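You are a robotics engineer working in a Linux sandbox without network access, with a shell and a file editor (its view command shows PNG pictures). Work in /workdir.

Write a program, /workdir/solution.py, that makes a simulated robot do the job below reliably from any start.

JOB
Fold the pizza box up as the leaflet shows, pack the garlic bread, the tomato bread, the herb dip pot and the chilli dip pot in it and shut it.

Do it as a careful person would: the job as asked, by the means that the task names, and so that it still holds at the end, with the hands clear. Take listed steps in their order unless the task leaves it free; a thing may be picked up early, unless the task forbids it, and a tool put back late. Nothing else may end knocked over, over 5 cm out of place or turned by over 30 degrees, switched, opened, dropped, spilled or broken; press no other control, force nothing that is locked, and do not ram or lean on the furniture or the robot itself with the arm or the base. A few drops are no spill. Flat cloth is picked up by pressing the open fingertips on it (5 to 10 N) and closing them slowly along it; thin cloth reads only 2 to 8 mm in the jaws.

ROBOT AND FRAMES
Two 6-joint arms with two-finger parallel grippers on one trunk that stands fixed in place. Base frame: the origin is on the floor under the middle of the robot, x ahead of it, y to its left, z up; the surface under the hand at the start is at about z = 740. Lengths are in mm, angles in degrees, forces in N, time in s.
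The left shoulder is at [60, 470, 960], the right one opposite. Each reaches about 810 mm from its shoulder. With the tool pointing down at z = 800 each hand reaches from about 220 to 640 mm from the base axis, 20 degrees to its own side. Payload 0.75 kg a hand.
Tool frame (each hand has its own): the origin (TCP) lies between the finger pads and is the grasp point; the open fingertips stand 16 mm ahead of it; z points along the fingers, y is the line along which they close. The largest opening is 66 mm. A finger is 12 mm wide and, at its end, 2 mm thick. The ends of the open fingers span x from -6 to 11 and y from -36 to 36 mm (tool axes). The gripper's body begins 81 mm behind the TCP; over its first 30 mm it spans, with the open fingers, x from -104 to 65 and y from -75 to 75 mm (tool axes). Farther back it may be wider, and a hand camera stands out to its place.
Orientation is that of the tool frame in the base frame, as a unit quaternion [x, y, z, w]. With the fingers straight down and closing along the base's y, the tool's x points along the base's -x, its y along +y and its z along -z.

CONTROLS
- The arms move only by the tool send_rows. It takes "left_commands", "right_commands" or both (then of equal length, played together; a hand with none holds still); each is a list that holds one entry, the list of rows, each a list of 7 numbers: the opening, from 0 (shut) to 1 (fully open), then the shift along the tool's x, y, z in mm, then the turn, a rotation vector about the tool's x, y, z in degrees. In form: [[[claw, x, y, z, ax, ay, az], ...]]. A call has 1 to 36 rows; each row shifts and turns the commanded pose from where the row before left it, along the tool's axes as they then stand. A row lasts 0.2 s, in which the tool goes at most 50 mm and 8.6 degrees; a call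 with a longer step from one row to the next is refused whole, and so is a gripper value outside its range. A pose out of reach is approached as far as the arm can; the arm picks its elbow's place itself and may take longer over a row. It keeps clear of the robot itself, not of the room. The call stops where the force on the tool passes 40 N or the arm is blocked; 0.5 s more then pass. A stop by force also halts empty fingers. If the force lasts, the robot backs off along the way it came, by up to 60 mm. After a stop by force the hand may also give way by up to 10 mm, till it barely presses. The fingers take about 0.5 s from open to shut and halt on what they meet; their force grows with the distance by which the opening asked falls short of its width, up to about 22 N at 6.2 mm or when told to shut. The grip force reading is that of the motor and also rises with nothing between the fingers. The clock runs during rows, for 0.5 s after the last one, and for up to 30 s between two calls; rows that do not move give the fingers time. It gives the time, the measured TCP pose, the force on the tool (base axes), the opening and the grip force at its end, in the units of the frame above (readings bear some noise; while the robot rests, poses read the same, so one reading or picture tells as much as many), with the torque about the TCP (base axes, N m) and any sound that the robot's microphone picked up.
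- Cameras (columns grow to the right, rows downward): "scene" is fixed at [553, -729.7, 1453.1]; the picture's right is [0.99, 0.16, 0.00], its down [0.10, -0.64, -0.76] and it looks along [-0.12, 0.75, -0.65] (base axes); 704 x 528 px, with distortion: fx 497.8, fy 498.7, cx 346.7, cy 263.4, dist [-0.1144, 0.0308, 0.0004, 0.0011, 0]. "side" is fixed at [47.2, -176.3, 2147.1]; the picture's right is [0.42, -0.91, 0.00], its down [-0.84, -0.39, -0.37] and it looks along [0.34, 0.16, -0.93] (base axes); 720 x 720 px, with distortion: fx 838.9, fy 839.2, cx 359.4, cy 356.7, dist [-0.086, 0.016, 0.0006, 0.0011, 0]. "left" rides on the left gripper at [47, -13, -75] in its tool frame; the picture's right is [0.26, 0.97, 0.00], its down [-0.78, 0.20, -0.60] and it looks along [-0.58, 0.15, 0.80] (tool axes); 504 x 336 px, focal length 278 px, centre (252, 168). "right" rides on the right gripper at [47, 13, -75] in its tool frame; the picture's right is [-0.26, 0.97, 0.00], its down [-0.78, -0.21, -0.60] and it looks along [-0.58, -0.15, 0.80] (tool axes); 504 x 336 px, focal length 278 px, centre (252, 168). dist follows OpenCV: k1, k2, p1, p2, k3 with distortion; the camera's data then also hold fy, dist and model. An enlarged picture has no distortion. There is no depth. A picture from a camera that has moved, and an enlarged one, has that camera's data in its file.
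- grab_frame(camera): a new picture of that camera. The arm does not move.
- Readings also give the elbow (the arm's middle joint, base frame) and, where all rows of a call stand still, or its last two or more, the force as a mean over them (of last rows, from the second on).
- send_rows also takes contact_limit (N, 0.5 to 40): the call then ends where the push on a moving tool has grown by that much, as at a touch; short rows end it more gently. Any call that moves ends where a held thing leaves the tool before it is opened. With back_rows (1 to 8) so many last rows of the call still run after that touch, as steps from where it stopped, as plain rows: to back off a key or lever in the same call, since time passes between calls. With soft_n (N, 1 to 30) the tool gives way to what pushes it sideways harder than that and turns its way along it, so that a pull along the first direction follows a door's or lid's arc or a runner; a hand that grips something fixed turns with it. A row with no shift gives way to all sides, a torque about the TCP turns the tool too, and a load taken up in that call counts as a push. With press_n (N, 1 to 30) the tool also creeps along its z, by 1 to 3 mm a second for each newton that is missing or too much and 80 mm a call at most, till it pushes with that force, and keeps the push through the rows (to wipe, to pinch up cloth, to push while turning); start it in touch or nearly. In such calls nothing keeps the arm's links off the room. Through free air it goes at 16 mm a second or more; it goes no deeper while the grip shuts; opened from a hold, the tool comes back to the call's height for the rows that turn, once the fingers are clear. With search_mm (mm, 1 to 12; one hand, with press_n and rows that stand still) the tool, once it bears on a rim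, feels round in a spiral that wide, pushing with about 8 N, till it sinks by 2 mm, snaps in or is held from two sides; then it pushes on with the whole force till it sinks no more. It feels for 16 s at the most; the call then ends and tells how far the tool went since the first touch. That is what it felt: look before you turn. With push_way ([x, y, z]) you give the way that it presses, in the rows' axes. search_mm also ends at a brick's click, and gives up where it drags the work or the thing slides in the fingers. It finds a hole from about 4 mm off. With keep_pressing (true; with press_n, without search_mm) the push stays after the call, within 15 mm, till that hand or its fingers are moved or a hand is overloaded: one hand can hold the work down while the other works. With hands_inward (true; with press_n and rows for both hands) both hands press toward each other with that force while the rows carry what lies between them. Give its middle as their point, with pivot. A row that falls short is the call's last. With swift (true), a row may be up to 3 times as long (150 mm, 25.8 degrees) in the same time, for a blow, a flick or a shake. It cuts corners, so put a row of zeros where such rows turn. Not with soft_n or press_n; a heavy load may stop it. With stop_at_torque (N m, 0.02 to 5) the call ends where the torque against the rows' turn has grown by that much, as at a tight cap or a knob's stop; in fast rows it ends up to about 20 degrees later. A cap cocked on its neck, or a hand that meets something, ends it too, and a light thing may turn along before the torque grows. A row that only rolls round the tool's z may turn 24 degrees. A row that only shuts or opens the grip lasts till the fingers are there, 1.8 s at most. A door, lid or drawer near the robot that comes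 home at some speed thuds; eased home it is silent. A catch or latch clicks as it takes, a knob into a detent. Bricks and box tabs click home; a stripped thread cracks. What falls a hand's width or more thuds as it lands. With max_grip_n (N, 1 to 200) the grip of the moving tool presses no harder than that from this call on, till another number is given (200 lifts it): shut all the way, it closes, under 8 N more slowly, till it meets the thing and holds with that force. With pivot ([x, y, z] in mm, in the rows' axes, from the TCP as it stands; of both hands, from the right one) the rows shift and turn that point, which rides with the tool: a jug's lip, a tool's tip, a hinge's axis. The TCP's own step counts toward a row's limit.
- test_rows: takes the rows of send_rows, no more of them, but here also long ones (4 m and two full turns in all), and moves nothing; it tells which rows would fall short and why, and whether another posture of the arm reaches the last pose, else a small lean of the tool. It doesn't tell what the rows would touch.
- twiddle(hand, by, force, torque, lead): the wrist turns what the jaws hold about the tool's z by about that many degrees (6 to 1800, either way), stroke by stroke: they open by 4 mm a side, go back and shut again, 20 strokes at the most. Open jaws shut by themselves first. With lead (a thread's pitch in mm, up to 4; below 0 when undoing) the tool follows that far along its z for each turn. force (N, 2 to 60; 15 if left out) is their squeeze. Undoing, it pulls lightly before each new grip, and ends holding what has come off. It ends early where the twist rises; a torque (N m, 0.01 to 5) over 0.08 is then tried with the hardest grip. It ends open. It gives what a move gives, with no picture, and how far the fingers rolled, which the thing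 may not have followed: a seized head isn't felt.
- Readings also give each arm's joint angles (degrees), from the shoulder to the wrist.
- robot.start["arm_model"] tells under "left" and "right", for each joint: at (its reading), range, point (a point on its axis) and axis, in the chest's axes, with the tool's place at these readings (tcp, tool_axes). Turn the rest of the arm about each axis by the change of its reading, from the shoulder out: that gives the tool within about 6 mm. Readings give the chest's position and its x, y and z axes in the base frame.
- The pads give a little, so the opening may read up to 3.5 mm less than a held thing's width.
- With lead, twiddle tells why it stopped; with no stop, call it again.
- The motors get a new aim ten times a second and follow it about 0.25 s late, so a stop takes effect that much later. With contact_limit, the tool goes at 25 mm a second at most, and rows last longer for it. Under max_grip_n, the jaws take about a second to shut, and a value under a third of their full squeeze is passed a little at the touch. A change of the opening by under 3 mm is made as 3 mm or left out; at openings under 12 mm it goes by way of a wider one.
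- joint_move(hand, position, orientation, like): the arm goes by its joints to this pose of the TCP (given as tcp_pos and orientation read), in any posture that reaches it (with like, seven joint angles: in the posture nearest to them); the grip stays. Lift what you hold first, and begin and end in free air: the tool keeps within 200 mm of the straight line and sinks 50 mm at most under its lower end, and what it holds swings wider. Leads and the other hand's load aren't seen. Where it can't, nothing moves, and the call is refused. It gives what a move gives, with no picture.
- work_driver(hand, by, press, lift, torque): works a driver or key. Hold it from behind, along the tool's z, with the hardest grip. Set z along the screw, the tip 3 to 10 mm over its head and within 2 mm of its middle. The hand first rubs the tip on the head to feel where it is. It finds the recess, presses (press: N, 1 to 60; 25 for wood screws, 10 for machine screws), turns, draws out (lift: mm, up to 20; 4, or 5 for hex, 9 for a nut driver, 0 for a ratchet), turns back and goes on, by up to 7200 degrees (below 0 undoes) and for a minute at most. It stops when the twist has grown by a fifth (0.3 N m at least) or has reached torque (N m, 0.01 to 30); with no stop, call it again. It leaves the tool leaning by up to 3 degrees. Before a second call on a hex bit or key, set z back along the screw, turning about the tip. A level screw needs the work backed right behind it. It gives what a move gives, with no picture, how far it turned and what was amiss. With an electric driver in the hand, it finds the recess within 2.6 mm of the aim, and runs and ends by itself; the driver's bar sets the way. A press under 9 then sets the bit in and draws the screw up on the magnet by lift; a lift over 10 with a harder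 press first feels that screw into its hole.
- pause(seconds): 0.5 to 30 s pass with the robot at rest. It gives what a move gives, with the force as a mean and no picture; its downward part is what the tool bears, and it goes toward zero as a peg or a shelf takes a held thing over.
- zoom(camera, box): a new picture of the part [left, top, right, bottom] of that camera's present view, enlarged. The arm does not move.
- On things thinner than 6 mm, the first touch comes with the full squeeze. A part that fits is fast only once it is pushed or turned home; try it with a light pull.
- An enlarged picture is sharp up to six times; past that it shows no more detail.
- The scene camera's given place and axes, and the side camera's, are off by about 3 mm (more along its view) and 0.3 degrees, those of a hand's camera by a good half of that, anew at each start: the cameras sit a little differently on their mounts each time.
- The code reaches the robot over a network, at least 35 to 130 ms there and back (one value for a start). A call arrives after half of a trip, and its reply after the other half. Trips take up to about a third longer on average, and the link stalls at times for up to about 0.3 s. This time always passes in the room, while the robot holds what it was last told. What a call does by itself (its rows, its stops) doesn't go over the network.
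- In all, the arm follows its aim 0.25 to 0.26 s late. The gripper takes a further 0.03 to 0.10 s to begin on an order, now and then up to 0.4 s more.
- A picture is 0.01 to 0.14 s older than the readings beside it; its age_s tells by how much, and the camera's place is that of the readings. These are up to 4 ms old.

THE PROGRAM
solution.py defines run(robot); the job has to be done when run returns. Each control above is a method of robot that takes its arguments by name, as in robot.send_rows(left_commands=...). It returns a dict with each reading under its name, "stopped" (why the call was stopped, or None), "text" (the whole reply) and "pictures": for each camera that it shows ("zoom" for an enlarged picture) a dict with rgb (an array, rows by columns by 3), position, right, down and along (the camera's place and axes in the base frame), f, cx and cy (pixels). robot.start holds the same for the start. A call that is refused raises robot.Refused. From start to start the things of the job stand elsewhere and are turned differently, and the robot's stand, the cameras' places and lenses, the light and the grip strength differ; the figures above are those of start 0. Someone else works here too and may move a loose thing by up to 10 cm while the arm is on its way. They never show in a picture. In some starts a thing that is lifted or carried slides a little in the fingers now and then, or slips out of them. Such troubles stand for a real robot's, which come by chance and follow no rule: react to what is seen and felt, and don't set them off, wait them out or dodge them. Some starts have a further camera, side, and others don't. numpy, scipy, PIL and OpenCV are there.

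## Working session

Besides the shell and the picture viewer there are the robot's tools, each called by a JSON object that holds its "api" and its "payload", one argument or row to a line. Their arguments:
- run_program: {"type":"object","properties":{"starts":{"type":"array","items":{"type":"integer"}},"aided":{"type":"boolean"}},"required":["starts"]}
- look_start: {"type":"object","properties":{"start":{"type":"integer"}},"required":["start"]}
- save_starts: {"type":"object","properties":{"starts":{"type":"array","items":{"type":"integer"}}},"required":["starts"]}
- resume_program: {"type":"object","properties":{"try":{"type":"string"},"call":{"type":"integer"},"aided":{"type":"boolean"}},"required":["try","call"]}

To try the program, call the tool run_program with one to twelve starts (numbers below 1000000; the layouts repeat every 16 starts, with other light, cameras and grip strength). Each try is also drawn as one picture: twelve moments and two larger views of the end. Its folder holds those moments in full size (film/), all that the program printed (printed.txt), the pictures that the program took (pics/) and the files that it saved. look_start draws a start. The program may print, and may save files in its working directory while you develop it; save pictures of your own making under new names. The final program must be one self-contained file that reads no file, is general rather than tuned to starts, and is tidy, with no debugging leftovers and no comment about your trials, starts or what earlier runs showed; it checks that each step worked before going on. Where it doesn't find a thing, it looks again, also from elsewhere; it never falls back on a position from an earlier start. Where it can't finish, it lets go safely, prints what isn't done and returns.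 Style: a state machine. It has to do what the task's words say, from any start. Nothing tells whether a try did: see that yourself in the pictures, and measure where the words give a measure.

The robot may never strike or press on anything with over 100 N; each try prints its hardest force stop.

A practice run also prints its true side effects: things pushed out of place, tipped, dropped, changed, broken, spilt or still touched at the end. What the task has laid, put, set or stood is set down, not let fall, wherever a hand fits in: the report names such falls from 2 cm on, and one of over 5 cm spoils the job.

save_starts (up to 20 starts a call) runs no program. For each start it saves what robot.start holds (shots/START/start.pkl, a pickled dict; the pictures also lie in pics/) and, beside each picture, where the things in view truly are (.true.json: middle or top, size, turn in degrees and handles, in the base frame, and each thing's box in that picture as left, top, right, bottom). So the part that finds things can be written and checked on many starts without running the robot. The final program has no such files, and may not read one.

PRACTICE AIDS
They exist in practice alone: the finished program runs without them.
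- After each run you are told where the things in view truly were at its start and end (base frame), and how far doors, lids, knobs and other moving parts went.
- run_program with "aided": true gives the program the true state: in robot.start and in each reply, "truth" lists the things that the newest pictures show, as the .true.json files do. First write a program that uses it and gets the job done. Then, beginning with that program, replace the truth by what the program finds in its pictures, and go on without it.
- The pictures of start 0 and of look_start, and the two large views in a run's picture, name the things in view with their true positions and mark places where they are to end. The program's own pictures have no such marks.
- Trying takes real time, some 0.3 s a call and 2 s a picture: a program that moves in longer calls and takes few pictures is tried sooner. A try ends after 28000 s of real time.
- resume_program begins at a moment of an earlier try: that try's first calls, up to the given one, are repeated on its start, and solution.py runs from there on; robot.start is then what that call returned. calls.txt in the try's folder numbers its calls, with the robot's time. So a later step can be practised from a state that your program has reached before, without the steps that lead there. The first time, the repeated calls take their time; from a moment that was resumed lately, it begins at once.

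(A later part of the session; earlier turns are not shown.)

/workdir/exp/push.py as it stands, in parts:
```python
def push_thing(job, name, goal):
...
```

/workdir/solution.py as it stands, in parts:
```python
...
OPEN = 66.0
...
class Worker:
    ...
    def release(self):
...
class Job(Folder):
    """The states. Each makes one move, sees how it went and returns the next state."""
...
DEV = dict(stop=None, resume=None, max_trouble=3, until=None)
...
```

{"api": "resume_program", "payload": {
  "try": "142_start5042",
  "call": 624,
  "aided": true
}}

```text
start 5042: the program ran to its end; ended at 1733 s after 170 calls; force stops 0; side effects: none; picture: runs/146_start5042/film.png
truly, at the start (base frame, mm): pizza box middle [411.0, 154.0, 741.0], turned 159.0 degrees; garlic bread middle [466.0, 466.0, 750.0], turned -105.0 degrees; pizza box inside top [410.0, 153.0, 743.0], turned 159.0 degrees; tomato bread middle [671.0, 419.0, 750.0], turned -102.0 degrees; herb dip pot middle [401.0, -296.0, 751.0], turned -76.0 degrees; chilli dip pot middle [588.0, -284.0, 751.0], turned -108.0 degrees; pizza box lid middle [328.0, -67.0, 741.0], turned to 0.0 degrees (shut 90.0, open 0.0); pizza box left lid wing middle [426.0, -107.0, 741.0], turned to 0.0 degrees (shut 90.0, open 0.0); pizza box back wall middle [369.0, 41.0, 741.0], turned to -0.0 degrees (shut 90.0, open 0.0); pizza box right lid wing middle [228.0, -33.0, 741.0], turned to 0.0 degrees (shut 90.0, open 0.0); pizza box lid flap middle [289.0, -171.0, 741.0], turned to 0.0 degrees (shut 90.0, open 0.0); pizza box left back ear middle [477.0, 1.0, 741.0], turned to 0.0 degrees (shut 90.0, open 0.0); pizza box right back ear middle [261.0, 82.0, 741.0], turned to 0.0 degrees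 (shut 90.0, open 0.0); pizza box right front ear middle [346.0, 309.0, 741.0], turned to -0.0 degrees (shut 90.0, open 0.0); pizza box front wall middle [453.0, 267.0, 741.0], turned to -0.0 degrees (shut 90.0, open 0.0); pizza box wall top middle [463.0, 293.0, 741.0], turned to 0.0 degrees (shut 90.0, open 0.0)
truly, at the end (base frame, mm): pizza box middle [378.0, 113.0, 741.0], turned -180.0 degrees; garlic bread middle [414.0, 138.0, 753.0], turned 1.0 degrees; pizza box inside top [378.0, 111.0, 743.0], turned -180.0 degrees; tomato bread middle [343.0, 138.0, 753.0], turned 1.0 degrees; herb dip pot middle [414.0, 62.0, 754.0], turned -166.0 degrees; chilli dip pot middle [343.0, 60.0, 754.0], turned -53.0 degrees; pizza box right lid wing middle [292.0, -111.0, 809.0], turned to 92.6 degrees (shut 90.0, open 0.0); pizza box right back ear middle [314.0, 19.0, 766.0], turned to 88.7 degrees (shut 90.0, open 0.0); pizza box lid middle [379.0, -115.0, 790.0], turned to -1.7 degrees (shut 90.0, open 0.0); pizza box back wall middle [379.0, -6.0, 750.0], turned to 21.6 degrees (shut 90.0, open 0.0); pizza box left back ear middle [444.0, 17.0, 766.0], turned to 85.1 degrees (shut 90.0, open 0.0); pizza box left lid wing middle [461.0, -112.0, 809.0], turned to 102.5 degrees (shut 90.0, open 0.0); pizza box lid flap middle [379.0, -199.0, 841.0], turned to 73.9 degrees (shut 90.0, open 0.0); pizza box right side middle [287.0, 113.0, 766.0], turned to 89.4 degrees (shut 90.0, open 0.0); pizza box left side middle [470.0, 113.0, 766.0], turned to 89.0 degrees (shut 90.0, open 0.0); pizza box wall top middle [378.0, 206.0, 790.0], turned to 85.7 degrees (shut 90.0, open 0.0)
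truly, parts that move: pizza box lid turns from 90 (shut) to 0 (open) degrees: 0 at the start, -1.9 to 0 on the way, -1.7 at the end; pizza box left lid wing turns from 90 (shut) to 0 (open) degrees: 0 at the start, 0 to 102.5 on the way, 102.5 at the end; pizza box back wall turns from 90 (shut) to 0 (open) degrees: -0 at the start, -0 to 23.8 on the way, 21.6 at the end; pizza box right lid wing turns from 90 (shut) to 0 (open) degrees: 0 at the start, 0 to 92.6 on the way, 92.6 at the end; pizza box lid flap turns from 90 (shut) to 0 (open) degrees: 0 at the start, 0 to 74 on the way, 73.9 at the end; pizza box left back ear turns from 90 (shut) to 0 (open) degrees: 0 at the start, 0 to 87.8 on the way, 85.1 at the end; pizza box right back ear turns from 90 (shut) to 0 (open) degrees: 0 at the start, 0 to 88.9 on the way, 88.7 at the end; pizza box right front ear turns from 90 (shut) to 0 (open) degrees: -0 at the start, -0 to 89.6 on the way, 89.6 at the end
HALT
```

```bash
cd /workdir && cut -c1-150 runs/146_start5042/log.txt | grep -v '  look' | head -60
```

```text
resume 142_start5042 624
  thing 627 garl 472,464,164 s0.95 ([466.0, 466.0, 750.0], -105.0, 0)
pushed garlic bread (np.float64(442.0), 538)
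  thing 637 chil 598,-287,0 s0.92 ([588.0, -284.0, 751.0], -108.0, 0)
   posture right -6 4
pushed chilli dip pot (773.4033479484244, -251.89070827683838)
  thing 649 chil 771,-251,0 s0.82 ([762.0, -248.0, 751.0], -111.0, 0)
   posture right 3 5
pushed chilli dip pot (782.9663955080548, -248.966991229611)
== pack @658 t=1451 real=29
  thing 661 garl 450,529,23 s0.91 ([443.0, 532.0, 750.0], -68.0, 0)
slide [400.6 139.8  -1.3] to [420. 110.   0.]
   pinch the front wall 8.4
   posture left 2 23
  thing 673 garl 449,529,21 s0.81 ([443.0, 532.0, 750.0], -68.0, 0)
  thing 676 garl 448,528,23 s0.58 ([443.0, 532.0, 750.0], -68.0, 0)
   w 39.4
   w 38.9
  thing 693 garl 456,132,90 s0.78 ([448.0, 138.0, 753.0], 1.0, 0)
== pack @693 t=1535 real=87
  thing 695 toma 678,418,166 s0.93 ([671.0, 419.0, 750.0], -102.0, 0)
  thing 697 toma 677,418,168 s0.89 ([671.0, 419.0, 750.0], -102.0, 0)
  thing 702 toma 676,418,168 s0.71 ([671.0, 419.0, 750.0], -102.0, 0)
   w 41.5
   w 38.5
  thing 719 toma 386,131,90 s0.85 ([377.0, 138.0, 753.0], 1.0, 0)
== pack @719 t=1584 real=117
  thing 722 herb 410,-299,0 s0.90 ([401.0, -296.0, 751.0], -76.0, 0)
slide [420.4 110.6   0.4] to [387. 110.   0.]
   pinch the front wall 8.5
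   posture right 10 13
  thing 736 herb 410,-298,0 s0.87 ([401.0, -296.0, 751.0], -76.0, 0)
  thing 740 herb 411,-298,0 s0.84 ([401.0, -296.0, 751.0], -76.0, 0)
   w 51.3
   w 51.1
  thing 757 herb 423,60,0 s0.74 ([414.0, 62.0, 754.0], -166.0, 0)
== pack @757 t=1659 real=162
  thing 759 chil 781,-249,0 s0.83 ([772.0, -248.0, 751.0], -114.0, 0)
== draw_out @759 t=1663 real=168
   posture right 2 14
   w 50.9
   w 50.9
== pack @768 t=1683 real=176
  thing 770 chil 711,-274,0 s0.84 ([702.0, -272.0, 751.0], -114.0, 0)
   posture right 10 17
  thing 772 chil 713,-274,0 s0.88 ([702.0, -272.0, 751.0], -114.0, 0)
  thing 777 chil 712,-274,0 s0.83 ([702.0, -272.0, 751.0], -114.0, 0)
   w 50.5
   w 50.4
  thing 794 chil 354,60,0 s0.76 ([343.0, 60.0, 754.0], -53.0, 0)
== pack @794 t=1732 real=206
== swing_lid @794 t=1732 real=206
HALT
```

```bash
cd /workdir && cat build.sh && ls src backup runs | tail -40 && wc -l src/*.py
```

```text
#!/bin/bash
# build.sh dev "DEV.update(...)" : dev build;  build.sh : final build
cd /workdir
if [ -n "$1" ]; then (cat src/*.py dev/dev.py; echo "$2") > solution.py; else cat src/*.py | grep -v 'DEBUG' > solution.py; fi
python3 -m py_compile solution.py
136_start238
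136_start239
136_start240
136_start241
136_start242
136_start243
136_start244
136_start245
142_start244
142_start5002
142_start5009
142_start5042
142_start5049
142_start5089
142_start5098
143_start246
143_start247
143_start248
143_start249
143_start250
143_start251
143_start252
143_start253
143_start254
143_start255
143_start256
143_start257
144_start5042
145_start5042
146_start5042

src:
a_geom.py
b_cam.py
c_box.py
d_room.py
e_arm.py
f_work.py
g_fold.py
m_job.py
   164 src/a_geom.py
   115 src/b_cam.py
   311 src/c_box.py
   157 src/d_room.py
   292 src/e_arm.py
   359 src/f_work.py
   438 src/g_fold.py
   460 src/m_job.py
  2296 total
```

```bash
cd /workdir && cat src/m_job.py
```

```text
# ------------------------------------------------------------------- the job

# The hand's turn about the vertical, its pitch and roll, and the camera's distance from the blank.
CALIBRATION_VIEWS = [(-135, 30, 0, 330), (-95, 15, 25, 290), (-60, 25, -15, 340), (-10, 0, 0, 280),
                     (0, 25, 20, 330), (50, 15, -25, 280), (95, 25, 10, 340), (135, 35, -10, 300)]
# The turn of the hand's heading, the camera's distance, how far from a thing's last place it seeks, and the least match.
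SEEKING_VIEWS = [(0, 300, 130, 0.7), (60, 380, 130, 0.6), (-60, 380, 130, 0.5), (0, 480, 260, 0.45)]
WALLS = ("near wall", "far wall")
EARS = ("near front ear", "far front ear", "near back ear", "far back ear")
# The states in their order, each with what it achieves and how often it may be entered.
STATES = {"survey": ("finding the blank", 4), "find_things": ("finding the breads and pots", 3),
          "raise_walls": ("raising the side walls", 40), "fold_ears": ("folding the ears in", 10),
          "raise_front": ("raising the front wall", 16), "lock_front": ("locking the inner wall", 9),
          "raise_lid": ("raising back wall and lid", 12), "fold_wings": ("folding wings and flap", 44),
          "lift_lid_off": ("lifting the lid off the table", 6), "pack": ("packing", 16),
          "draw_out": ("drawing a thing within reach", 6),
          "swing_lid": ("bringing the lid over", 6), "shut": ("shutting the lid", 12), "check": ("the last check", 6)}


def around(p, along, lean, cant=0, gap=OPEN):
    """The fingers on both sides of a thing that stands at p. They lean along it, and are canted across it."""
    R = turn(along, cant) @ axes(along, lean * along)
    return At(p + (5 + 20 * abs(sin(cant))) * Z + corner_lift(R) + 8 * R[:, 2] * [1, 1, 0], R, gap)


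class Job(Folder):
    """The states. Each makes one move, sees how it went and returns the next state."""

    def __init__(self, robot):
        super().__init__(robot)
        self.views = []
        self.packed = {}
        self.carrying = None

    def calibration_shots(self, arm):
        shots, obstacles = [], (None, self.other_balls(arm))
        for spin, pitch, roll, distance in CALIBRATION_VIEWS:
            R = turn(Z, (spin - 42) * arm.side) @ axes(X) @ turn(Y, pitch) @ turn(X, roll * arm.side)
            sight = R @ unit(vec(-0.45, 0.15 * arm.side, 0.8))
            p = self.box.P(0, 70 if arm is self.left else -170, 0) - distance * sight + R @ vec(-47, 0, 91)
            p = vec(min(p[0], 520), p[1], max(p[2], TABLE + 110))
            for _ in range(20):
                q = arm.solve(p, R)
                if q is not None and q[2] > 0.6 and self.clearance(arm, q, OPEN, obstacles) > 15:
                    self.swing(arm, At(p, R, OPEN))
                    shots.append(arm.shot())
                    break
                p = p + 20 * unit(vec(330, 200 * arm.side, TABLE + 220) - p)
        self.park(arm)
        return shots

    def another_side(self, search):
        """A turn for the views of a search, so that each new attempt looks from elsewhere."""
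        self.tries[search] += 1
        return turn(Z, (-35, 0, 35)[self.tries[search] % 3])

    def survey(self):
        """Finds the blank, and learns from pictures of it where the hands truly are."""
        for arm in self.rig.arms:
            arm.resync()
        self.rig.play({arm: arm.sweep(arm.aim, self.home_joints(arm), OPEN) for arm in self.rig.arms})
        views, aside = [self.scene_view()], self.another_side("blank")
        for arm in self.rig.arms:
            self.face(arm, vec(430, 60 + 60 * arm.side, TABLE), aside @ (-arm.side * Y), 420)
            views.append(arm.view())
            views[-1].doubt = vec(20, 20, 10)
            self.park(arm)
        self.box = search_blank(views)
        seen = track(views[:1], self.box, 15, {})
        if seen.count > 100:
            self.box = seen.box
        DEBUG_SURVEY(self, seen)
        self.views = []
        for arm in self.rig.arms:
            shots = self.calibration_shots(arm)
            if arm.calibrate(shots, self.box) < 5:
                raise Trouble(f"the pictures of the {arm.name} hand do not agree on the blank")
            self.views += [arm.in_room(*shot) for shot in shots]
        x = fit_camera(views[0], self.box, self.box.origin, (10, 6, 4, 3), (6, 0.5))[0]
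        self.scene = self.scene.moved(x, self.box.origin)
        self.views.append(views[0].moved(x, self.box.origin))
        before = self.box
        self.inspect(self.left, 15)
        if np.abs(self.box.points() - before.points()).max() > 5:
            raise Trouble("the blank has been moved")
        return "find_things"

    def find_things(self):
        """Looks over both ends of the table for the breads, the pots and what stands in the way."""
        aside = self.another_side("things")
        for arm, y in ((self.left, 420), (self.right, -270)):
            for x, spin in ((400, 70), (520, 0), (560, -50)):
                self.face(arm, vec(x, y, TABLE), aside @ turn(Z, spin * arm.side) @ X, 380)
                self.views.append(arm.view())
            self.park(arm)
        found = search_things(self.views, self.box)
        self.room.things = {thing.name: thing for thing in found if thing.score > 0.5}
        for view in self.views:
            self.room.carve(view, self.box)
        self.room.build()
        DEBUG_ROOM(self, found)
        if len(self.room.things) < len(THINGS):
            raise Trouble("not all breads and pots are to be seen")
        self.views = []
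        return "raise_walls"

    def has_ears_in(self):
        return self.box[EARS[-1]] > 45

    def low_wall(self):
        """A side wall that is not upright enough. The more often it has been worked, the less is asked of it."""
        eared = self.has_ears_in()
        return next((name for name in WALLS if self.box[name] < 86 - 2.5 * self.tries[name, eared]), None)

    def raise_walls(self):
        """Leaflet, step 2. The walls give way as the ears are folded, and are then set upright again."""
        name, eared = self.low_wall(), self.has_ears_in()
        if name is None:
            return "raise_front" if eared else "fold_ears"
        if self.box[name] < 15:
            self.pry(self.left, name, "floor between the walls")
        elif self.box[name] < 42:
            self.bend(self.left, name, 15 if self.box[name] < 30 else 30, 2, 55)
        elif eared:
            self.tries[name, eared] += 1
            self.bend(self.left, name, 12, 4, 88)
        else:
            self.press_over(self.left, name, 152, "floor between the walls")
            self.unsure.update({ear: (-14, 10) for ear in EARS if PANELS[ear][0] == name})
            self.tries[name, eared] += 1
        self.inspect(self.left, 25)
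        return "raise_walls"

    def fold_ears(self):
        """Leaflet, step 3."""
        name = next((name for name in EARS if self.box[name] < 62), None)
        if name is None:
            return "raise_walls"
        try:
            self.arrange([self.ear_move(self.left, name)[0]], 72, "lid's end")
            arm, hold = self.left, "lid's end"
        except NoRoom:
            arm, hold = self.right, "front"
        self.turn_ear(arm, name, hold)
        self.inspect(arm, 10, (0, -20, 10))
        return "fold_ears"

    def raise_front(self):
        """Leaflet, step 4."""
        if self.box["front wall"] > 32:
            return "lock_front"
        if self.box.slope("inner wall") < 11:
            self.pry(self.left, "inner wall", "floor from behind")
            self.unsure.update({"inner wall": (7, 7), "wall top": (9, 6)})
            self.inspect(self.left)
        else:
            self.lift_front()
            self.inspect(self.left)
            # From the front its three creases are hard to tell apart, so the next look measures them again.
            self.unsure.update({"front wall": (self.box["front wall"], 6), "wall top": (14, 4), "inner wall": (6, 4)})
        return "raise_front"

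    def is_locked(self):
        """Only its tabs keep the front wall upright with the inner wall turned down."""
        return self.box["front wall"] > 75 and (self.rig.clicks > 0 or self.box.slope("inner wall") > 245)

    def lock_front(self):
        """Leaflet, step 5."""
        if not self.is_locked():
            if min(self.box[name] for name in WALLS) < 80 and self.low_wall():
                return "raise_walls"
            self.roll_front()
            self.press_tabs_home()
            self.inspect(self.left)
            return "lock_front"
        self.box, self.locked = self.box.folded(LOCKED_WALL), True
        self.seat_inner_wall()
        return "raise_lid"

    def raise_lid(self):
        """Leaflet, step 6."""
        if self.box["flap"] < 15:
            self.pry(self.right, "flap", "lid" if self.box.slope("lid") > 4 else "floor from the front")
            if self.holding == "lid":
                self.release()
            self.inspect(self.right)
            return "raise_lid"
        self.lift_lid()
        self.inspect(self.right, 15)
        return "fold_wings"

    def fold_wings(self):
        """Leaflet, step 7."""
        name = next((name for name, least in LID_EDGES.items() if self.box[name] < least), None)
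        if name is None:
            return "lift_lid_off"
        if self.box[name] < 15:
            self.pry(self.right, name, "lid")
        elif name == "flap":
            self.bend(self.right, name, 36, 8, 73, "lid", 22)
        elif self.box[name] < 45:
            self.bend(self.right, name, 30, 0, 58, "lid", 22)
        else:
            self.press_over(self.right, name, 160 if self.box[name] < 75 else 168, "lid")
        self.inspect(self.right)
        return "fold_wings"

    def lift_lid_off(self):
        """Leaves the lid standing off the table, ready to be shut."""
        self.release()
        self.park(self.left)
        self.inspect(self.right, 15)
        if self.box.slope("lid") > 10:
            return "pack"
        self.prop_lid("floor between the things" if self.packed else "floor from the front")
        return "lift_lid_off"

    def packing_move(self, arm, name):
        """Taking a thing from where it was last seen and setting it in its place."""
        thing, (size, slot) = self.room.things[name], THINGS[name]
        # In the box, fingers that lean farther would bear on the front wall or bend an ear back.
        most = 34 if thing.is_bread else 26

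        def way(posture, box):
            yaw, cant, lean, s = posture
            now, put_lean = self.room.things[name], np.clip(lean, -most, most)
            along = turn(Z, yaw + (now.yaw if now.is_bread else 0)) @ X
            pick = around(now.p + self.floor_under(now, box) * Z, along, lean, cant)
            put = around(box.P(*slot, CARD + 0.5 + 0.4 * size[0] * abs(sin(lean - put_lean))), s * box.V, put_lean, gap=60)
            watch = pick._replace(p=pick.p + 40 * Z - 40 * pick.R[:, 2] - 35 * along)
            berth = -8 if self.floor_under(now, box) else 4 if now.is_bread else 14
            return [put._replace(berth=-8), put._replace(p=put.p + 70 * Z), pick._replace(berth=berth), watch._replace(berth=berth)]

        grips = product((0, 180), (0, 5, -5, 10, -10)) if thing.is_bread else product(range(0, 360, 30), [0])
        return Move(arm, [(0.5 * abs(lean) + 1.4 * abs(cant), (yaw, cant, lean, s)) for yaw, cant in grips
                          for lean in (0, 10, -10, 18, -18, 26, -26, 34, -34, 42, -42) for s in (1, -1)], way, 0, name)

    @staticmethod
    def floor_under(thing, box):
        return CARD if np.abs((thing.p - box.origin) @ box.B).max() < 90 else 0

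    def find_thing(self, views, name, reach, least=0.45):
        """Looks for a thing near where it was. Returns how far from there it is seen: infinite if it is not."""
        others = [thing for thing in {**self.room.things, **self.packed}.values() if thing.name != name]
        before = self.room.things[name]
        seen = search_thing(views, self.box, name, before.p, reach, others)
        DEBUG_THING(self, seen)
        if seen.score < least or self.room.is_solid(seen.p + 10 * Z):
            return np.inf
        self.room.things[name] = seen._replace(yaw=before.yaw + (seen.yaw - before.yaw + 90) % 180 - 90)
        return np.linalg.norm(seen.p - before.p)

    def seek(self, arm, name):
        """Looks for a thing from one side after another, till the pictures together show it clearly."""
        place, views = self.room.things[name].p, []
        for spin, distance, reach, least in SEEKING_VIEWS:
            self.face(arm, place, turn(Z, spin) @ unit((place - arm.shoulder) * [1, 1, 0]), distance)
            views.append(arm.view())
            if self.find_thing(views, name, reach, least) < np.inf:
                return
        raise Trouble(f"the {name} is nowhere to be seen")

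    def close_in(self, arm, name, way):
        """Brings the fingers right over a thing, looking till two looks agree. Tells whether they did."""
        self.swing(arm, way()[3])
        if self.find_thing([arm.view()], name, 30) > 20:
            return False
        for _ in range(3):
            pick = way()[2]
            arm.move(pick._replace(p=pick.p + 27 * Z))
            arm.settle()
            shift = self.find_thing([arm.view()], name, 24, 0.25)
            if not 4 < shift < 15:
                return shift <= 4
        return False

    def next_to_pack(self):
        """The name of the thing whose turn it is, and the arm on its side of the table."""
        name = next(name for name in THINGS if name not in self.packed)
        return name, self.left if self.room.things[name].is_bread else self.right

    def pack(self):
        """Sets the next thing in the box."""
        if len(self.packed) == len(THINGS):
            return "swing_lid"
        name, arm = self.next_to_pack()
        self.release()
        self.park(self.other(arm))
        self.seek(arm, name)
        thing, move = self.room.things[name], self.packing_move(arm, name)
        try:
            self.arrange([move], 95)
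        except NoRoom:
            return "draw_out"
        self.park(self.other(arm))
        posture = self.posture_for(move)
        if not self.close_in(arm, name, lambda: move.way(posture, self.box)):
            return "pack"
        pick = move.way(posture, self.box)[2]
        arm.move(pick._replace(p=pick.p + 20 * Z), pick, step=6)
        arm.grip(0, 3, max_grip_n=4 if thing.is_bread else 12)
        width = arm.width()
        DEBUG_W(arm, True)
        if not 34 < width < 58:
            raise Trouble(f"the fingers have missed the {name}")
        # The hand may have nudged the box on its way down.
        with suppress(Trouble):
            self.inspect(self.other(arm), 25)
        self.park(self.other(arm))
        put, over_put, _, _ = move.way(posture, self.box)
        self.carrying = arm, self.room.things.pop(name), pick
        arm.move(At(pick.p + 30 * Z), step=10, max_grip_n=5.5 if thing.is_bread else 14)
        self.swing(arm, over_put._replace(gap=None), 75)
        arm.move(At(put.p + 15 * Z), step=12)
        arm.settle()
        arm.move(At(put.p), step=4)
        self.carrying = None
        self.room.things[name] = Thing(name, *self.box.P(*THINGS[name][1], 0)[:2], self.box.yaw + 90, 1)
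        DEBUG_W(arm, True)
        arm.grip(width + 10, 3)
        arm.move(At(over_put.p), max_grip_n=200)
        self.face(arm, self.box.P(*THINGS[name][1], 20), -arm.side * self.box.V, 260)
        self.look(arm, 10)
        if self.find_thing([arm.view()], name, 30) < 20 and self.leaves_room_for_flap(self.room.things[name]):
            self.packed[name] = self.room.things.pop(name)
        return "pack"

    def way_out(self, arm, thing):
        """A shift over the table that brings a thing into the open and nearer to the arm."""
        def ease(shift):
            ring = thing.ring(10) + shift
            room = min(self.room.clearance(ring, 0, thing.name), cdist(ring, self.box.surface()).min(),
                       ring[:, 0].min() - self.room.edge, 70)
            return room - 0.7 * max(np.linalg.norm((thing.p + shift - arm.shoulder)[:2]) - 650, 0)

        return max((turn(Z, angle) @ (70 * X) for angle in range(0, 360, 10)), key=lambda shift: ease(shift / 2) + ease(shift))

    def drawing_move(self, arm, thing, shift):
        """Shifting a thing between steeply leaning fingers, or raking it from behind where they have no room."""
        def gripping(yaw, lean, cant, short):
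            along = turn(Z, yaw) @ X
            return around(thing.p + short * (np.sign(lean) * along + 0.4 * Z), along, lean, cant)

        def raking(spin, flip, lean):
            ahead = turn(Z, spin) @ unit(shift)
            behind = ((thing.p - thing.ring(0)) @ ahead).max() + 10 + 0.25 * lean
            R = axes(flip * ahead, lean * ahead)
            return At(thing.p - behind * ahead + 7 * Z + corner_lift(R), R, 36)

        grips = product((thing.yaw, thing.yaw + 180), (0, 7, -7, 14, -14)) if thing.is_bread else product(range(0, 360, 10), [0])
        options = [(0.15 * lean + abs(cant) + short / 2, gripping(yaw, s * lean, cant, short)) for yaw, cant in grips
                   for lean in (0, 20, 35, 45, 50, 54) for s in (1, -1) for short in (0, 6, 12, 17) if lean > 40 or not short]
        options += [(10 + 0.1 * lean + 0.2 * abs(spin), raking(spin, flip, lean))
                    for spin in (0, 20, -20, 40, -40) for flip in (1, -1) for lean in (0, 15, 25, 32, 39)]
        return Move(arm, options, lambda start, _: [start._replace(p=start.p + way) for way in (0, 45 * Z, shift)], 0, thing.name)

    def draw_out(self):
        """Draws a thing that lies too far off or in a corner to where it can be picked up."""
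        name, arm = self.next_to_pack()
        thing = self.room.things[name]
        if self.floor_under(thing, self.box):
            raise Trouble(f"the {name} cannot be got at in the box")
        shift = self.way_out(arm, thing)
        move = self.drawing_move(arm, thing, shift)
        start, over, end = move.way(self.posture_for(move, 9), self.box)
        self.swing(arm, over)
        arm.move(At(start.p + 24 * Z), step=8)
        arm.settle()
        arm.move(start, step=5)
        if start.gap == OPEN:
            arm.grip(0, 3, max_grip_n=4 if thing.is_bread else 12)
        DEBUG_W(arm, True)
        self.room.things[name] = thing._replace(x=thing.x + shift[0], y=thing.y + shift[1])
        arm.move(At(end.p), step=5)
        DEBUG_W(arm, True)
        arm.let_go(16)
        arm.leave()
        return "pack"

    def leaves_room_for_flap(self, thing):
        return ((thing.ring(0) - self.box.origin) @ self.box.V).max() < 83

    def put_back(self):
        """Sets a thing that is still in the fingers down where it was taken from."""
        (arm, thing, pick), self.carrying = self.carrying, None
        if arm.width() < 30:
            self.room.things[thing.name] = thing._replace(x=arm.pose()[0][0], y=arm.pose()[0][1])
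            return
        with suppress(Trouble, self.rig.robot.Refused):
            self.swing(arm, pick._replace(p=pick.p + 30 * Z, gap=None), 75)
            arm.move(At(pick.p), step=5)
        self.room.things[thing.name] = thing

    def swing_lid(self):
        """Leaflet, step 8, till the lid stands ajar."""
        if self.box.slope("lid") >= 135:
            self.back_up_lid()
        elif min(self.box["near wing"], self.box["far wing"]) < (86 if self.tries["lid"] else 75):
            return "fold_wings"
        else:
            self.tries["lid"] += 1
            self.bring_lid_over()
        return "shut"

    def is_shut(self):
        """The lid springs open unless wings and flap are inside."""
        return self.box.slope("lid") > 171

    def shut(self):
        """The rest of step 8."""
        if self.is_parked(self.right):
            return "check" if self.is_shut() else "swing_lid"
        self.press_lid_shut()
        self.park(self.right)
        self.inspect(self.left, 20)
        return "shut"

    def check(self):
        """Sees from the other side that the lid stays shut with the hands clear."""
        self.park(self.left)
        self.rig.wait(5)
        self.unsure.update({"back wall": (self.box["back wall"], 5), "lid": (self.box["lid"], 12)})
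        self.inspect(self.right, 15, (0, 0, 40))
        self.park(self.right)
        return "done" if self.is_shut() else "swing_lid"

    def recover(self):
        """Lets go, draws the hands clear and sees how the box now stands."""
        if self.carrying:
            self.put_back()
        self.back_off()
        if self.room.edge is not None:
            self.find_box_again()

    def give_up(self, state):
        for step in (self.back_off, lambda: self.park(self.left), lambda: self.park(self.right)):
            with suppress(Trouble, self.rig.robot.Refused):
                step()
        names = list(STATES)
        print("Not done:", ", ".join(STATES[name][0] for name in names[names.index(state):]))


def run(robot):
    job, state, entered = Job(robot), "survey", Counter()
    state = DEBUG_START(job)
    while state != "done":
        entered[state] += 1
        if entered[state] > STATES[state][1]:
            return job.give_up(state)
        DEBUG_STATE(job, state)
        try:
            state = getattr(job, state)()
        except (Trouble, robot.Refused, ValueError) as trouble:
            print(f"While {STATES[state][0]}: {trouble}")
            DEBUG_TROUBLE(job)
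            try:
                job.recover()
            except (Trouble, robot.Refused, ValueError) as trouble:
                print(f"While drawing back: {trouble}")
    print("The box is folded, packed and shut.")
```

```bash
cd /workdir && cp -r src backup/src_146 && cat exp/push.py && echo ------- && cat exp/push2.py && tail -3 solution.py && cat dev/dryall.sh
```

```text
def push_thing(job, name, goal):
    thing = job.room.things[name]; arm = job.left if thing.is_bread else job.right
    job.park(job.other(arm)); job.seek(arm, name); thing = job.room.things[name]
    shift = vec(*goal, TABLE) - thing.p; ahead = unit(shift)
    back = ((thing.p - thing.ring(0)) @ ahead).max()
    tip = back if thing.is_bread else 19
    def st(flip, lean):
        R = axes(flip * ahead, -lean * ahead)
        return At(thing.p - (back + 14) * ahead + 7 * Z + corner_lift(R), R, 36)
    run = shift + (back + 14 - tip - 3) * ahead
    move = Move(arm, [(0.1 * lean, st(flip, lean)) for flip in (1, -1) for lean in (0, 15, 25, 35, 42, 48)],
                lambda s, _: [s._replace(p=s.p + w) for w in (0, 45 * Z, run)], 0, name)
    start, over, end = move.way(job.posture_for(move, 9), job.box)
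    job.swing(arm, over); arm.move(At(start.p + 24 * Z), step=8); arm.settle(); arm.move(start, step=5); arm.move(At(end.p), step=5)
    arm.move(At(end.p - 15 * ahead), step=5); arm.leave()
    job.room.things[name] = thing._replace(x=goal[0], y=goal[1]); print('pushed', name, goal)
def out_to(job, name, d):
    t = job.room.things[name]; arm = job.left if t.is_bread else job.right
    return (arm.shoulder + d * unit((t.p - arm.shoulder) * [1, 1, 0]))[:2]
def pre(job):
    job.release()
    push_thing(job, 'garlic bread', (job.room.things['garlic bread'].x + 15, 535))
    push_thing(job, 'tomato bread', out_to(job, 'tomato bread', 735))
    push_thing(job, 'chilli dip pot', (60 + 746 * cos(17), -470 + 746 * sin(17)))
DEV.update(resume=('142_start5042', 624), pre=pre, until='swing_lid', max_trouble=4)
-------
_dm = Job.drawing_move
def only_rake(self, arm, thing, shift):
    m = _dm(self, arm, thing, shift)
    return m._replace(options=[o for o in m.options if o[1].gap != OPEN]) if thing.is_bread else m
Job.drawing_move = only_rake
def pre(job):
    job.release()
    push_thing(job, 'garlic bread', (job.room.things['garlic bread'].x - 30, 538))
    push_thing(job, 'chilli dip pot', (60 + 746 * cos(17), -470 + 746 * sin(17)))
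    push_thing(job, 'chilli dip pot', (60 + 756 * cos(17), -470 + 756 * sin(17)))
DEV.update(pre=pre)
    push_thing(job, 'chilli dip pot', (60 + 746 * cos(17), -470 + 746 * sin(17)))
    push_thing(job, 'chilli dip pot', (60 + 756 * cos(17), -470 + 756 * sin(17)))
DEV.update(pre=pre)
#!/bin/bash
# dryall.sh run:call ... : dry runs, condensed
cd /workdir
one() { r=${1%%:*}; n=${1##*:}; python3 dev/dry.py "${r}" $n > /tmp/dry_$r.txt 2>&1; }
export -f one
printf '%s\n' "$@" | xargs -P2 -I{} bash -c 'one {}'
for a in "$@"; do r=${a%%:*}; echo "$r: slides $(grep -c '^slide' /tmp/dry_$r.txt) $(grep '^==' /tmp/dry_$r.txt | tail -1 | cut -c1-40) | $(grep 'posture\|prop\|lacks' /tmp/dry_$r.txt | awk '$1!="posture" || $3<6' | tr -s ' \n' ' ' | cut -c1-150) | $(grep -A1 'While\|Not done\|The box\|Error' /tmp/dry_$r.txt | tr '\n' ' ' | cut -c1-200)"; done
```

```bash
cd /workdir && cat > exp/push3.py <<'EOF'
_dm = Job.drawing_move
def only_rake(self, arm, thing, shift):
    m = _dm(self, arm, thing, shift)
    return m._replace(options=[o for o in m.options if o[1].gap != OPEN]) if thing.name == 'garlic bread' else m
Job.drawing_move = only_rake
def pre(job):
    job.release()
    push_thing(job, 'garlic bread', (job.room.things['garlic bread'].x + 15, 535))
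DEV.update(pre=pre)
EOF
./build.sh dev "$(cat exp/push.py exp/push3.py)" && tail -12 solution.py
```

```text
    push_thing(job, 'tomato bread', out_to(job, 'tomato bread', 735))
    push_thing(job, 'chilli dip pot', (60 + 746 * cos(17), -470 + 746 * sin(17)))
DEV.update(resume=('142_start5042', 624), pre=pre, until='swing_lid', max_trouble=4)
_dm = Job.drawing_move
def only_rake(self, arm, thing, shift):
    m = _dm(self, arm, thing, shift)
    return m._replace(options=[o for o in m.options if o[1].gap != OPEN]) if thing.name == 'garlic bread' else m
Job.drawing_move = only_rake
def pre(job):
    job.release()
    push_thing(job, 'garlic bread', (job.room.things['garlic bread'].x + 15, 535))
DEV.update(pre=pre)
```

{"api": "resume_program", "payload": {
  "try": "142_start5042",
  "call": 624,
  "aided": true
}}

```text
start 5042: the program ran to its end; ended at 1558 s after 96 calls; force stops 5, the hardest at 44 N; side effects: none; picture: runs/147_start5042/film.png
truly, at the start (base frame, mm): pizza box middle [411.0, 154.0, 741.0], turned 159.0 degrees; garlic bread middle [466.0, 466.0, 750.0], turned -105.0 degrees; pizza box inside top [410.0, 153.0, 743.0], turned 159.0 degrees; tomato bread middle [671.0, 419.0, 750.0], turned -102.0 degrees; herb dip pot middle [401.0, -296.0, 751.0], turned -76.0 degrees; chilli dip pot middle [588.0, -284.0, 751.0], turned -108.0 degrees; pizza box lid middle [328.0, -67.0, 741.0], turned to 0.0 degrees (shut 90.0, open 0.0); pizza box left lid wing middle [426.0, -107.0, 741.0], turned to 0.0 degrees (shut 90.0, open 0.0); pizza box back wall middle [369.0, 41.0, 741.0], turned to -0.0 degrees (shut 90.0, open 0.0); pizza box right lid wing middle [228.0, -33.0, 741.0], turned to 0.0 degrees (shut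 90.0, open 0.0); pizza box lid flap middle [289.0, -171.0, 741.0], turned to 0.0 degrees (shut 90.0, open 0.0); pizza box left back ear middle [477.0, 1.0, 741.0], turned to 0.0 degrees (shut 90.0, open 0.0); pizza box right back ear middle [261.0, 82.0, 741.0], turned to 0.0 degrees (shut 90.0, open 0.0); pizza box right front ear middle [346.0, 309.0, 741.0], turned to -0.0 degrees (shut 90.0, open 0.0); pizza box front wall middle [453.0, 267.0, 741.0], turned to -0.0 degrees (shut 90.0, open 0.0); pizza box wall top middle [463.0, 293.0, 741.0], turned to 0.0 degrees (shut 90.0, open 0.0)
truly, at the end (base frame, mm): pizza box middle [393.0, 144.0, 741.0], turned 178.0 degrees; garlic bread middle [482.0, 539.0, 750.0], turned -103.0 degrees; pizza box inside top [393.0, 142.0, 743.0], turned 178.0 degrees; tomato bread middle [671.0, 419.0, 750.0], turned -102.0 degrees; herb dip pot middle [401.0, -296.0, 751.0], turned -76.0 degrees; chilli dip pot middle [588.0, -284.0, 751.0], turned -108.0 degrees; pump barrel middle [355.0, -382.0, 794.0], turned -90.0 degrees; pump barrel middle [355.0, -492.0, 794.0], turned -90.0 degrees; pump plunger middle [355.0, -438.0, 811.0], turned -90.0 degrees; pump plunger middle [355.0, -548.0, 811.0], turned -90.0 degrees; pizza box lid flap middle [384.0, -164.0, 849.0], turned to 74.0 degrees (shut 90.0, open 0.0); sauce jar middle [520.0, -545.0, 780.0], turned -93.0 degrees; pump lid middle [511.0, -416.0, 768.0], turned -86.0 degrees; pizza box front wall middle [396.0, 241.0, 766.0], turned to 89.4 degrees (shut 90.0, open 0.0); pizza box wall top middle [396.0, 237.0, 790.0], turned to 88.3 degrees (shut 90.0, open 0.0); pizza box inner wall middle [396.0, 234.0, 766.0], turned to 90.8 degrees (shut 90.0, open 0.0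)
truly, parts that move: pizza box lid turns from 90 (shut) to 0 (open) degrees: 0 at the start, -1.9 to 0 on the way, -1.9 at the end; pizza box left lid wing turns from 90 (shut) to 0 (open) degrees: 0 at the start, 0 to 102.5 on the way, 102.5 at the end; pizza box back wall turns from 90 (shut) to 0 (open) degrees: -0 at the start, -0 to 23.8 on the way, 23.8 at the end; pizza box right lid wing turns from 90 (shut) to 0 (open) degrees: 0 at the start, 0 to 92.6 on the way, 92.6 at the end; pizza box lid flap turns from 90 (shut) to 0 (open) degrees: 0 at the start, 0 to 74 on the way, 74 at the end; pizza box left back ear turns from 90 (shut) to 0 (open) degrees: 0 at the start, 0 to 87.8 on the way, 87.8 at the end; pizza box right back ear turns from 90 (shut) to 0 (open) degrees: 0 at the start, 0 to 88.9 on the way, 88.9 at the end; pizza box right front ear turns from 90 (shut) to 0 (open) degrees: -0 at the start, -0 to 89.6 on the way, 89.6 at the end
While drawing a thing within reach: stopped in row 1 (left hand): the force on the tool passed its limit at 41 N (the readings are from after the stop); the commanded pose is now the measured one
While drawing a thing within reach: stopped in row 1 (left hand): the force on the tool passed its limit at 41 N (the readings are from after the stop); the commanded pose is now the measured one
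While drawing a thing within reach: stopped in row 1 (left hand): the force on the tool passed its limit at 44 N (the readings are from after the stop); the commanded pose is now the measured one
While drawing a thing within reach: stopped in row 1 (left hand): the force on the tool passed its limit at 40 N (the readings are from after the stop); the commanded pose is now the measured one
While drawing a thing within reach: stopped in row 1 (left hand): the force on the tool passed its limit at 40 N (the readings are from after the stop); the commanded pose is now the measured one
HALT
```

```bash
cd /workdir; cut -c1-230 runs/147_start5042/log.txt | tail -60; ls runs/147_start5042 runs/147_start5042/film | head -50
```

```text
resume 142_start5042 624
  thing 627 garl 472,463,163 s0.94 ([466.0, 466.0, 750.0], -105.0, 0)
pushed garlic bread (np.float64(487.0), 535)
== pack @635 t=1403 real=9
  thing 637 garl 488,536,165 s0.91 ([482.0, 539.0, 750.0], -103.0, 0)
== draw_out @637 t=1407 real=22
   posture left -7 13
  STOP 641 send_rows stopped in row 1 (left hand): the force on the tool passed its limit at 41 N 
While drawing a thing within reach: stopped in row 1 (left hand): the force on the tool passed its limit at 41 N (the readings are from after the stop); the commanded pose is now the measured one
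   at call < _logged < play < grip < settle < draw_out
  snap 645 trouble [393. 144.  -2.] tip 0 FW 89 WT 88 IW 91 flap 74
  look 656 * 0.91/632 [400.9 139.7  -1.3] err [ 7.9 -4.3  0.7] 
== draw_out @656 t=1451 real=39
   posture left -7 13
  STOP 660 send_rows stopped in row 1 (left hand): the force on the tool passed its limit at 41 N 
While drawing a thing within reach: stopped in row 1 (left hand): the force on the tool passed its limit at 41 N (the readings are from after the stop); the commanded pose is now the measured one
   at call < _logged < play < grip < settle < draw_out
  snap 664 trouble [393. 144.  -2.] tip 0 FW 89 WT 88 IW 91 flap 74
  look 675 * 0.93/635 [401.1 139.8  -1.3] err [ 8.1 -4.2  0.7] 
== draw_out @675 t=1484 real=52
   posture left -7 13
  STOP 678 send_rows stopped in row 1 (left hand): the force on the tool passed its limit at 44 N 
While drawing a thing within reach: stopped in row 1 (left hand): the force on the tool passed its limit at 44 N (the readings are from after the stop); the commanded pose is now the measured one
   at call < _logged < play < grip < settle < draw_out
  snap 682 trouble [393. 144.  -2.] tip 0 FW 89 WT 88 IW 91 flap 74
  look 693 * 0.91/632 [401.1 140.   -1.3] err [ 8.1 -4.   0.7] 
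== draw_out @693 t=1516 real=66
   posture left -7 13
  STOP 698 send_rows stopped in row 1 (left hand): the force on the tool passed its limit at 40 N 
While drawing a thing within reach: stopped in row 1 (left hand): the force on the tool passed its limit at 40 N (the readings are from after the stop); the commanded pose is now the measured one
   at call < _logged < play < grip < settle < draw_out
  snap 702 trouble [393. 144.  -2.] tip 0 FW 89 WT 88 IW 91 flap 74
  look 713 * 0.93/637 [401.2 140.   -1.3] err [ 8.2 -4.   0.7] 
== draw_out @713 t=1549 real=81
   posture left -7 13
  STOP 716 send_rows stopped in row 1 (left hand): the force on the tool passed its limit at 40 N 
While drawing a thing within reach: stopped in row 1 (left hand): the force on the tool passed its limit at 40 N (the readings are from after the stop); the commanded pose is now the measured one
   at call < _logged < play < grip < settle < draw_out
  snap 720 trouble [393. 144.  -2.] tip 0 FW 89 WT 88 IW 91 flap 74
HALT
runs/147_start5042:
calls.txt
film
film.png
log.txt
look_0656.pkl
look_0675.pkl
look_0693.pkl
look_0713.pkl
pics
printed.txt
solution.py
state_635.pkl
state_637.pkl
state_656.pkl
state_675.pkl
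state_693.pkl
state_713.pkl
thing_0627.pkl
thing_0637.pkl

runs/147_start5042/film:
00_1381s.png
01_1381s.png
02_1435s.png
03_1435s.png
04_1468s.png
05_1468s.png
06_1500s.png
07_1500s.png
08_1534s.png
09_1534s.png
10_1558s.png
11_1558s.png
```

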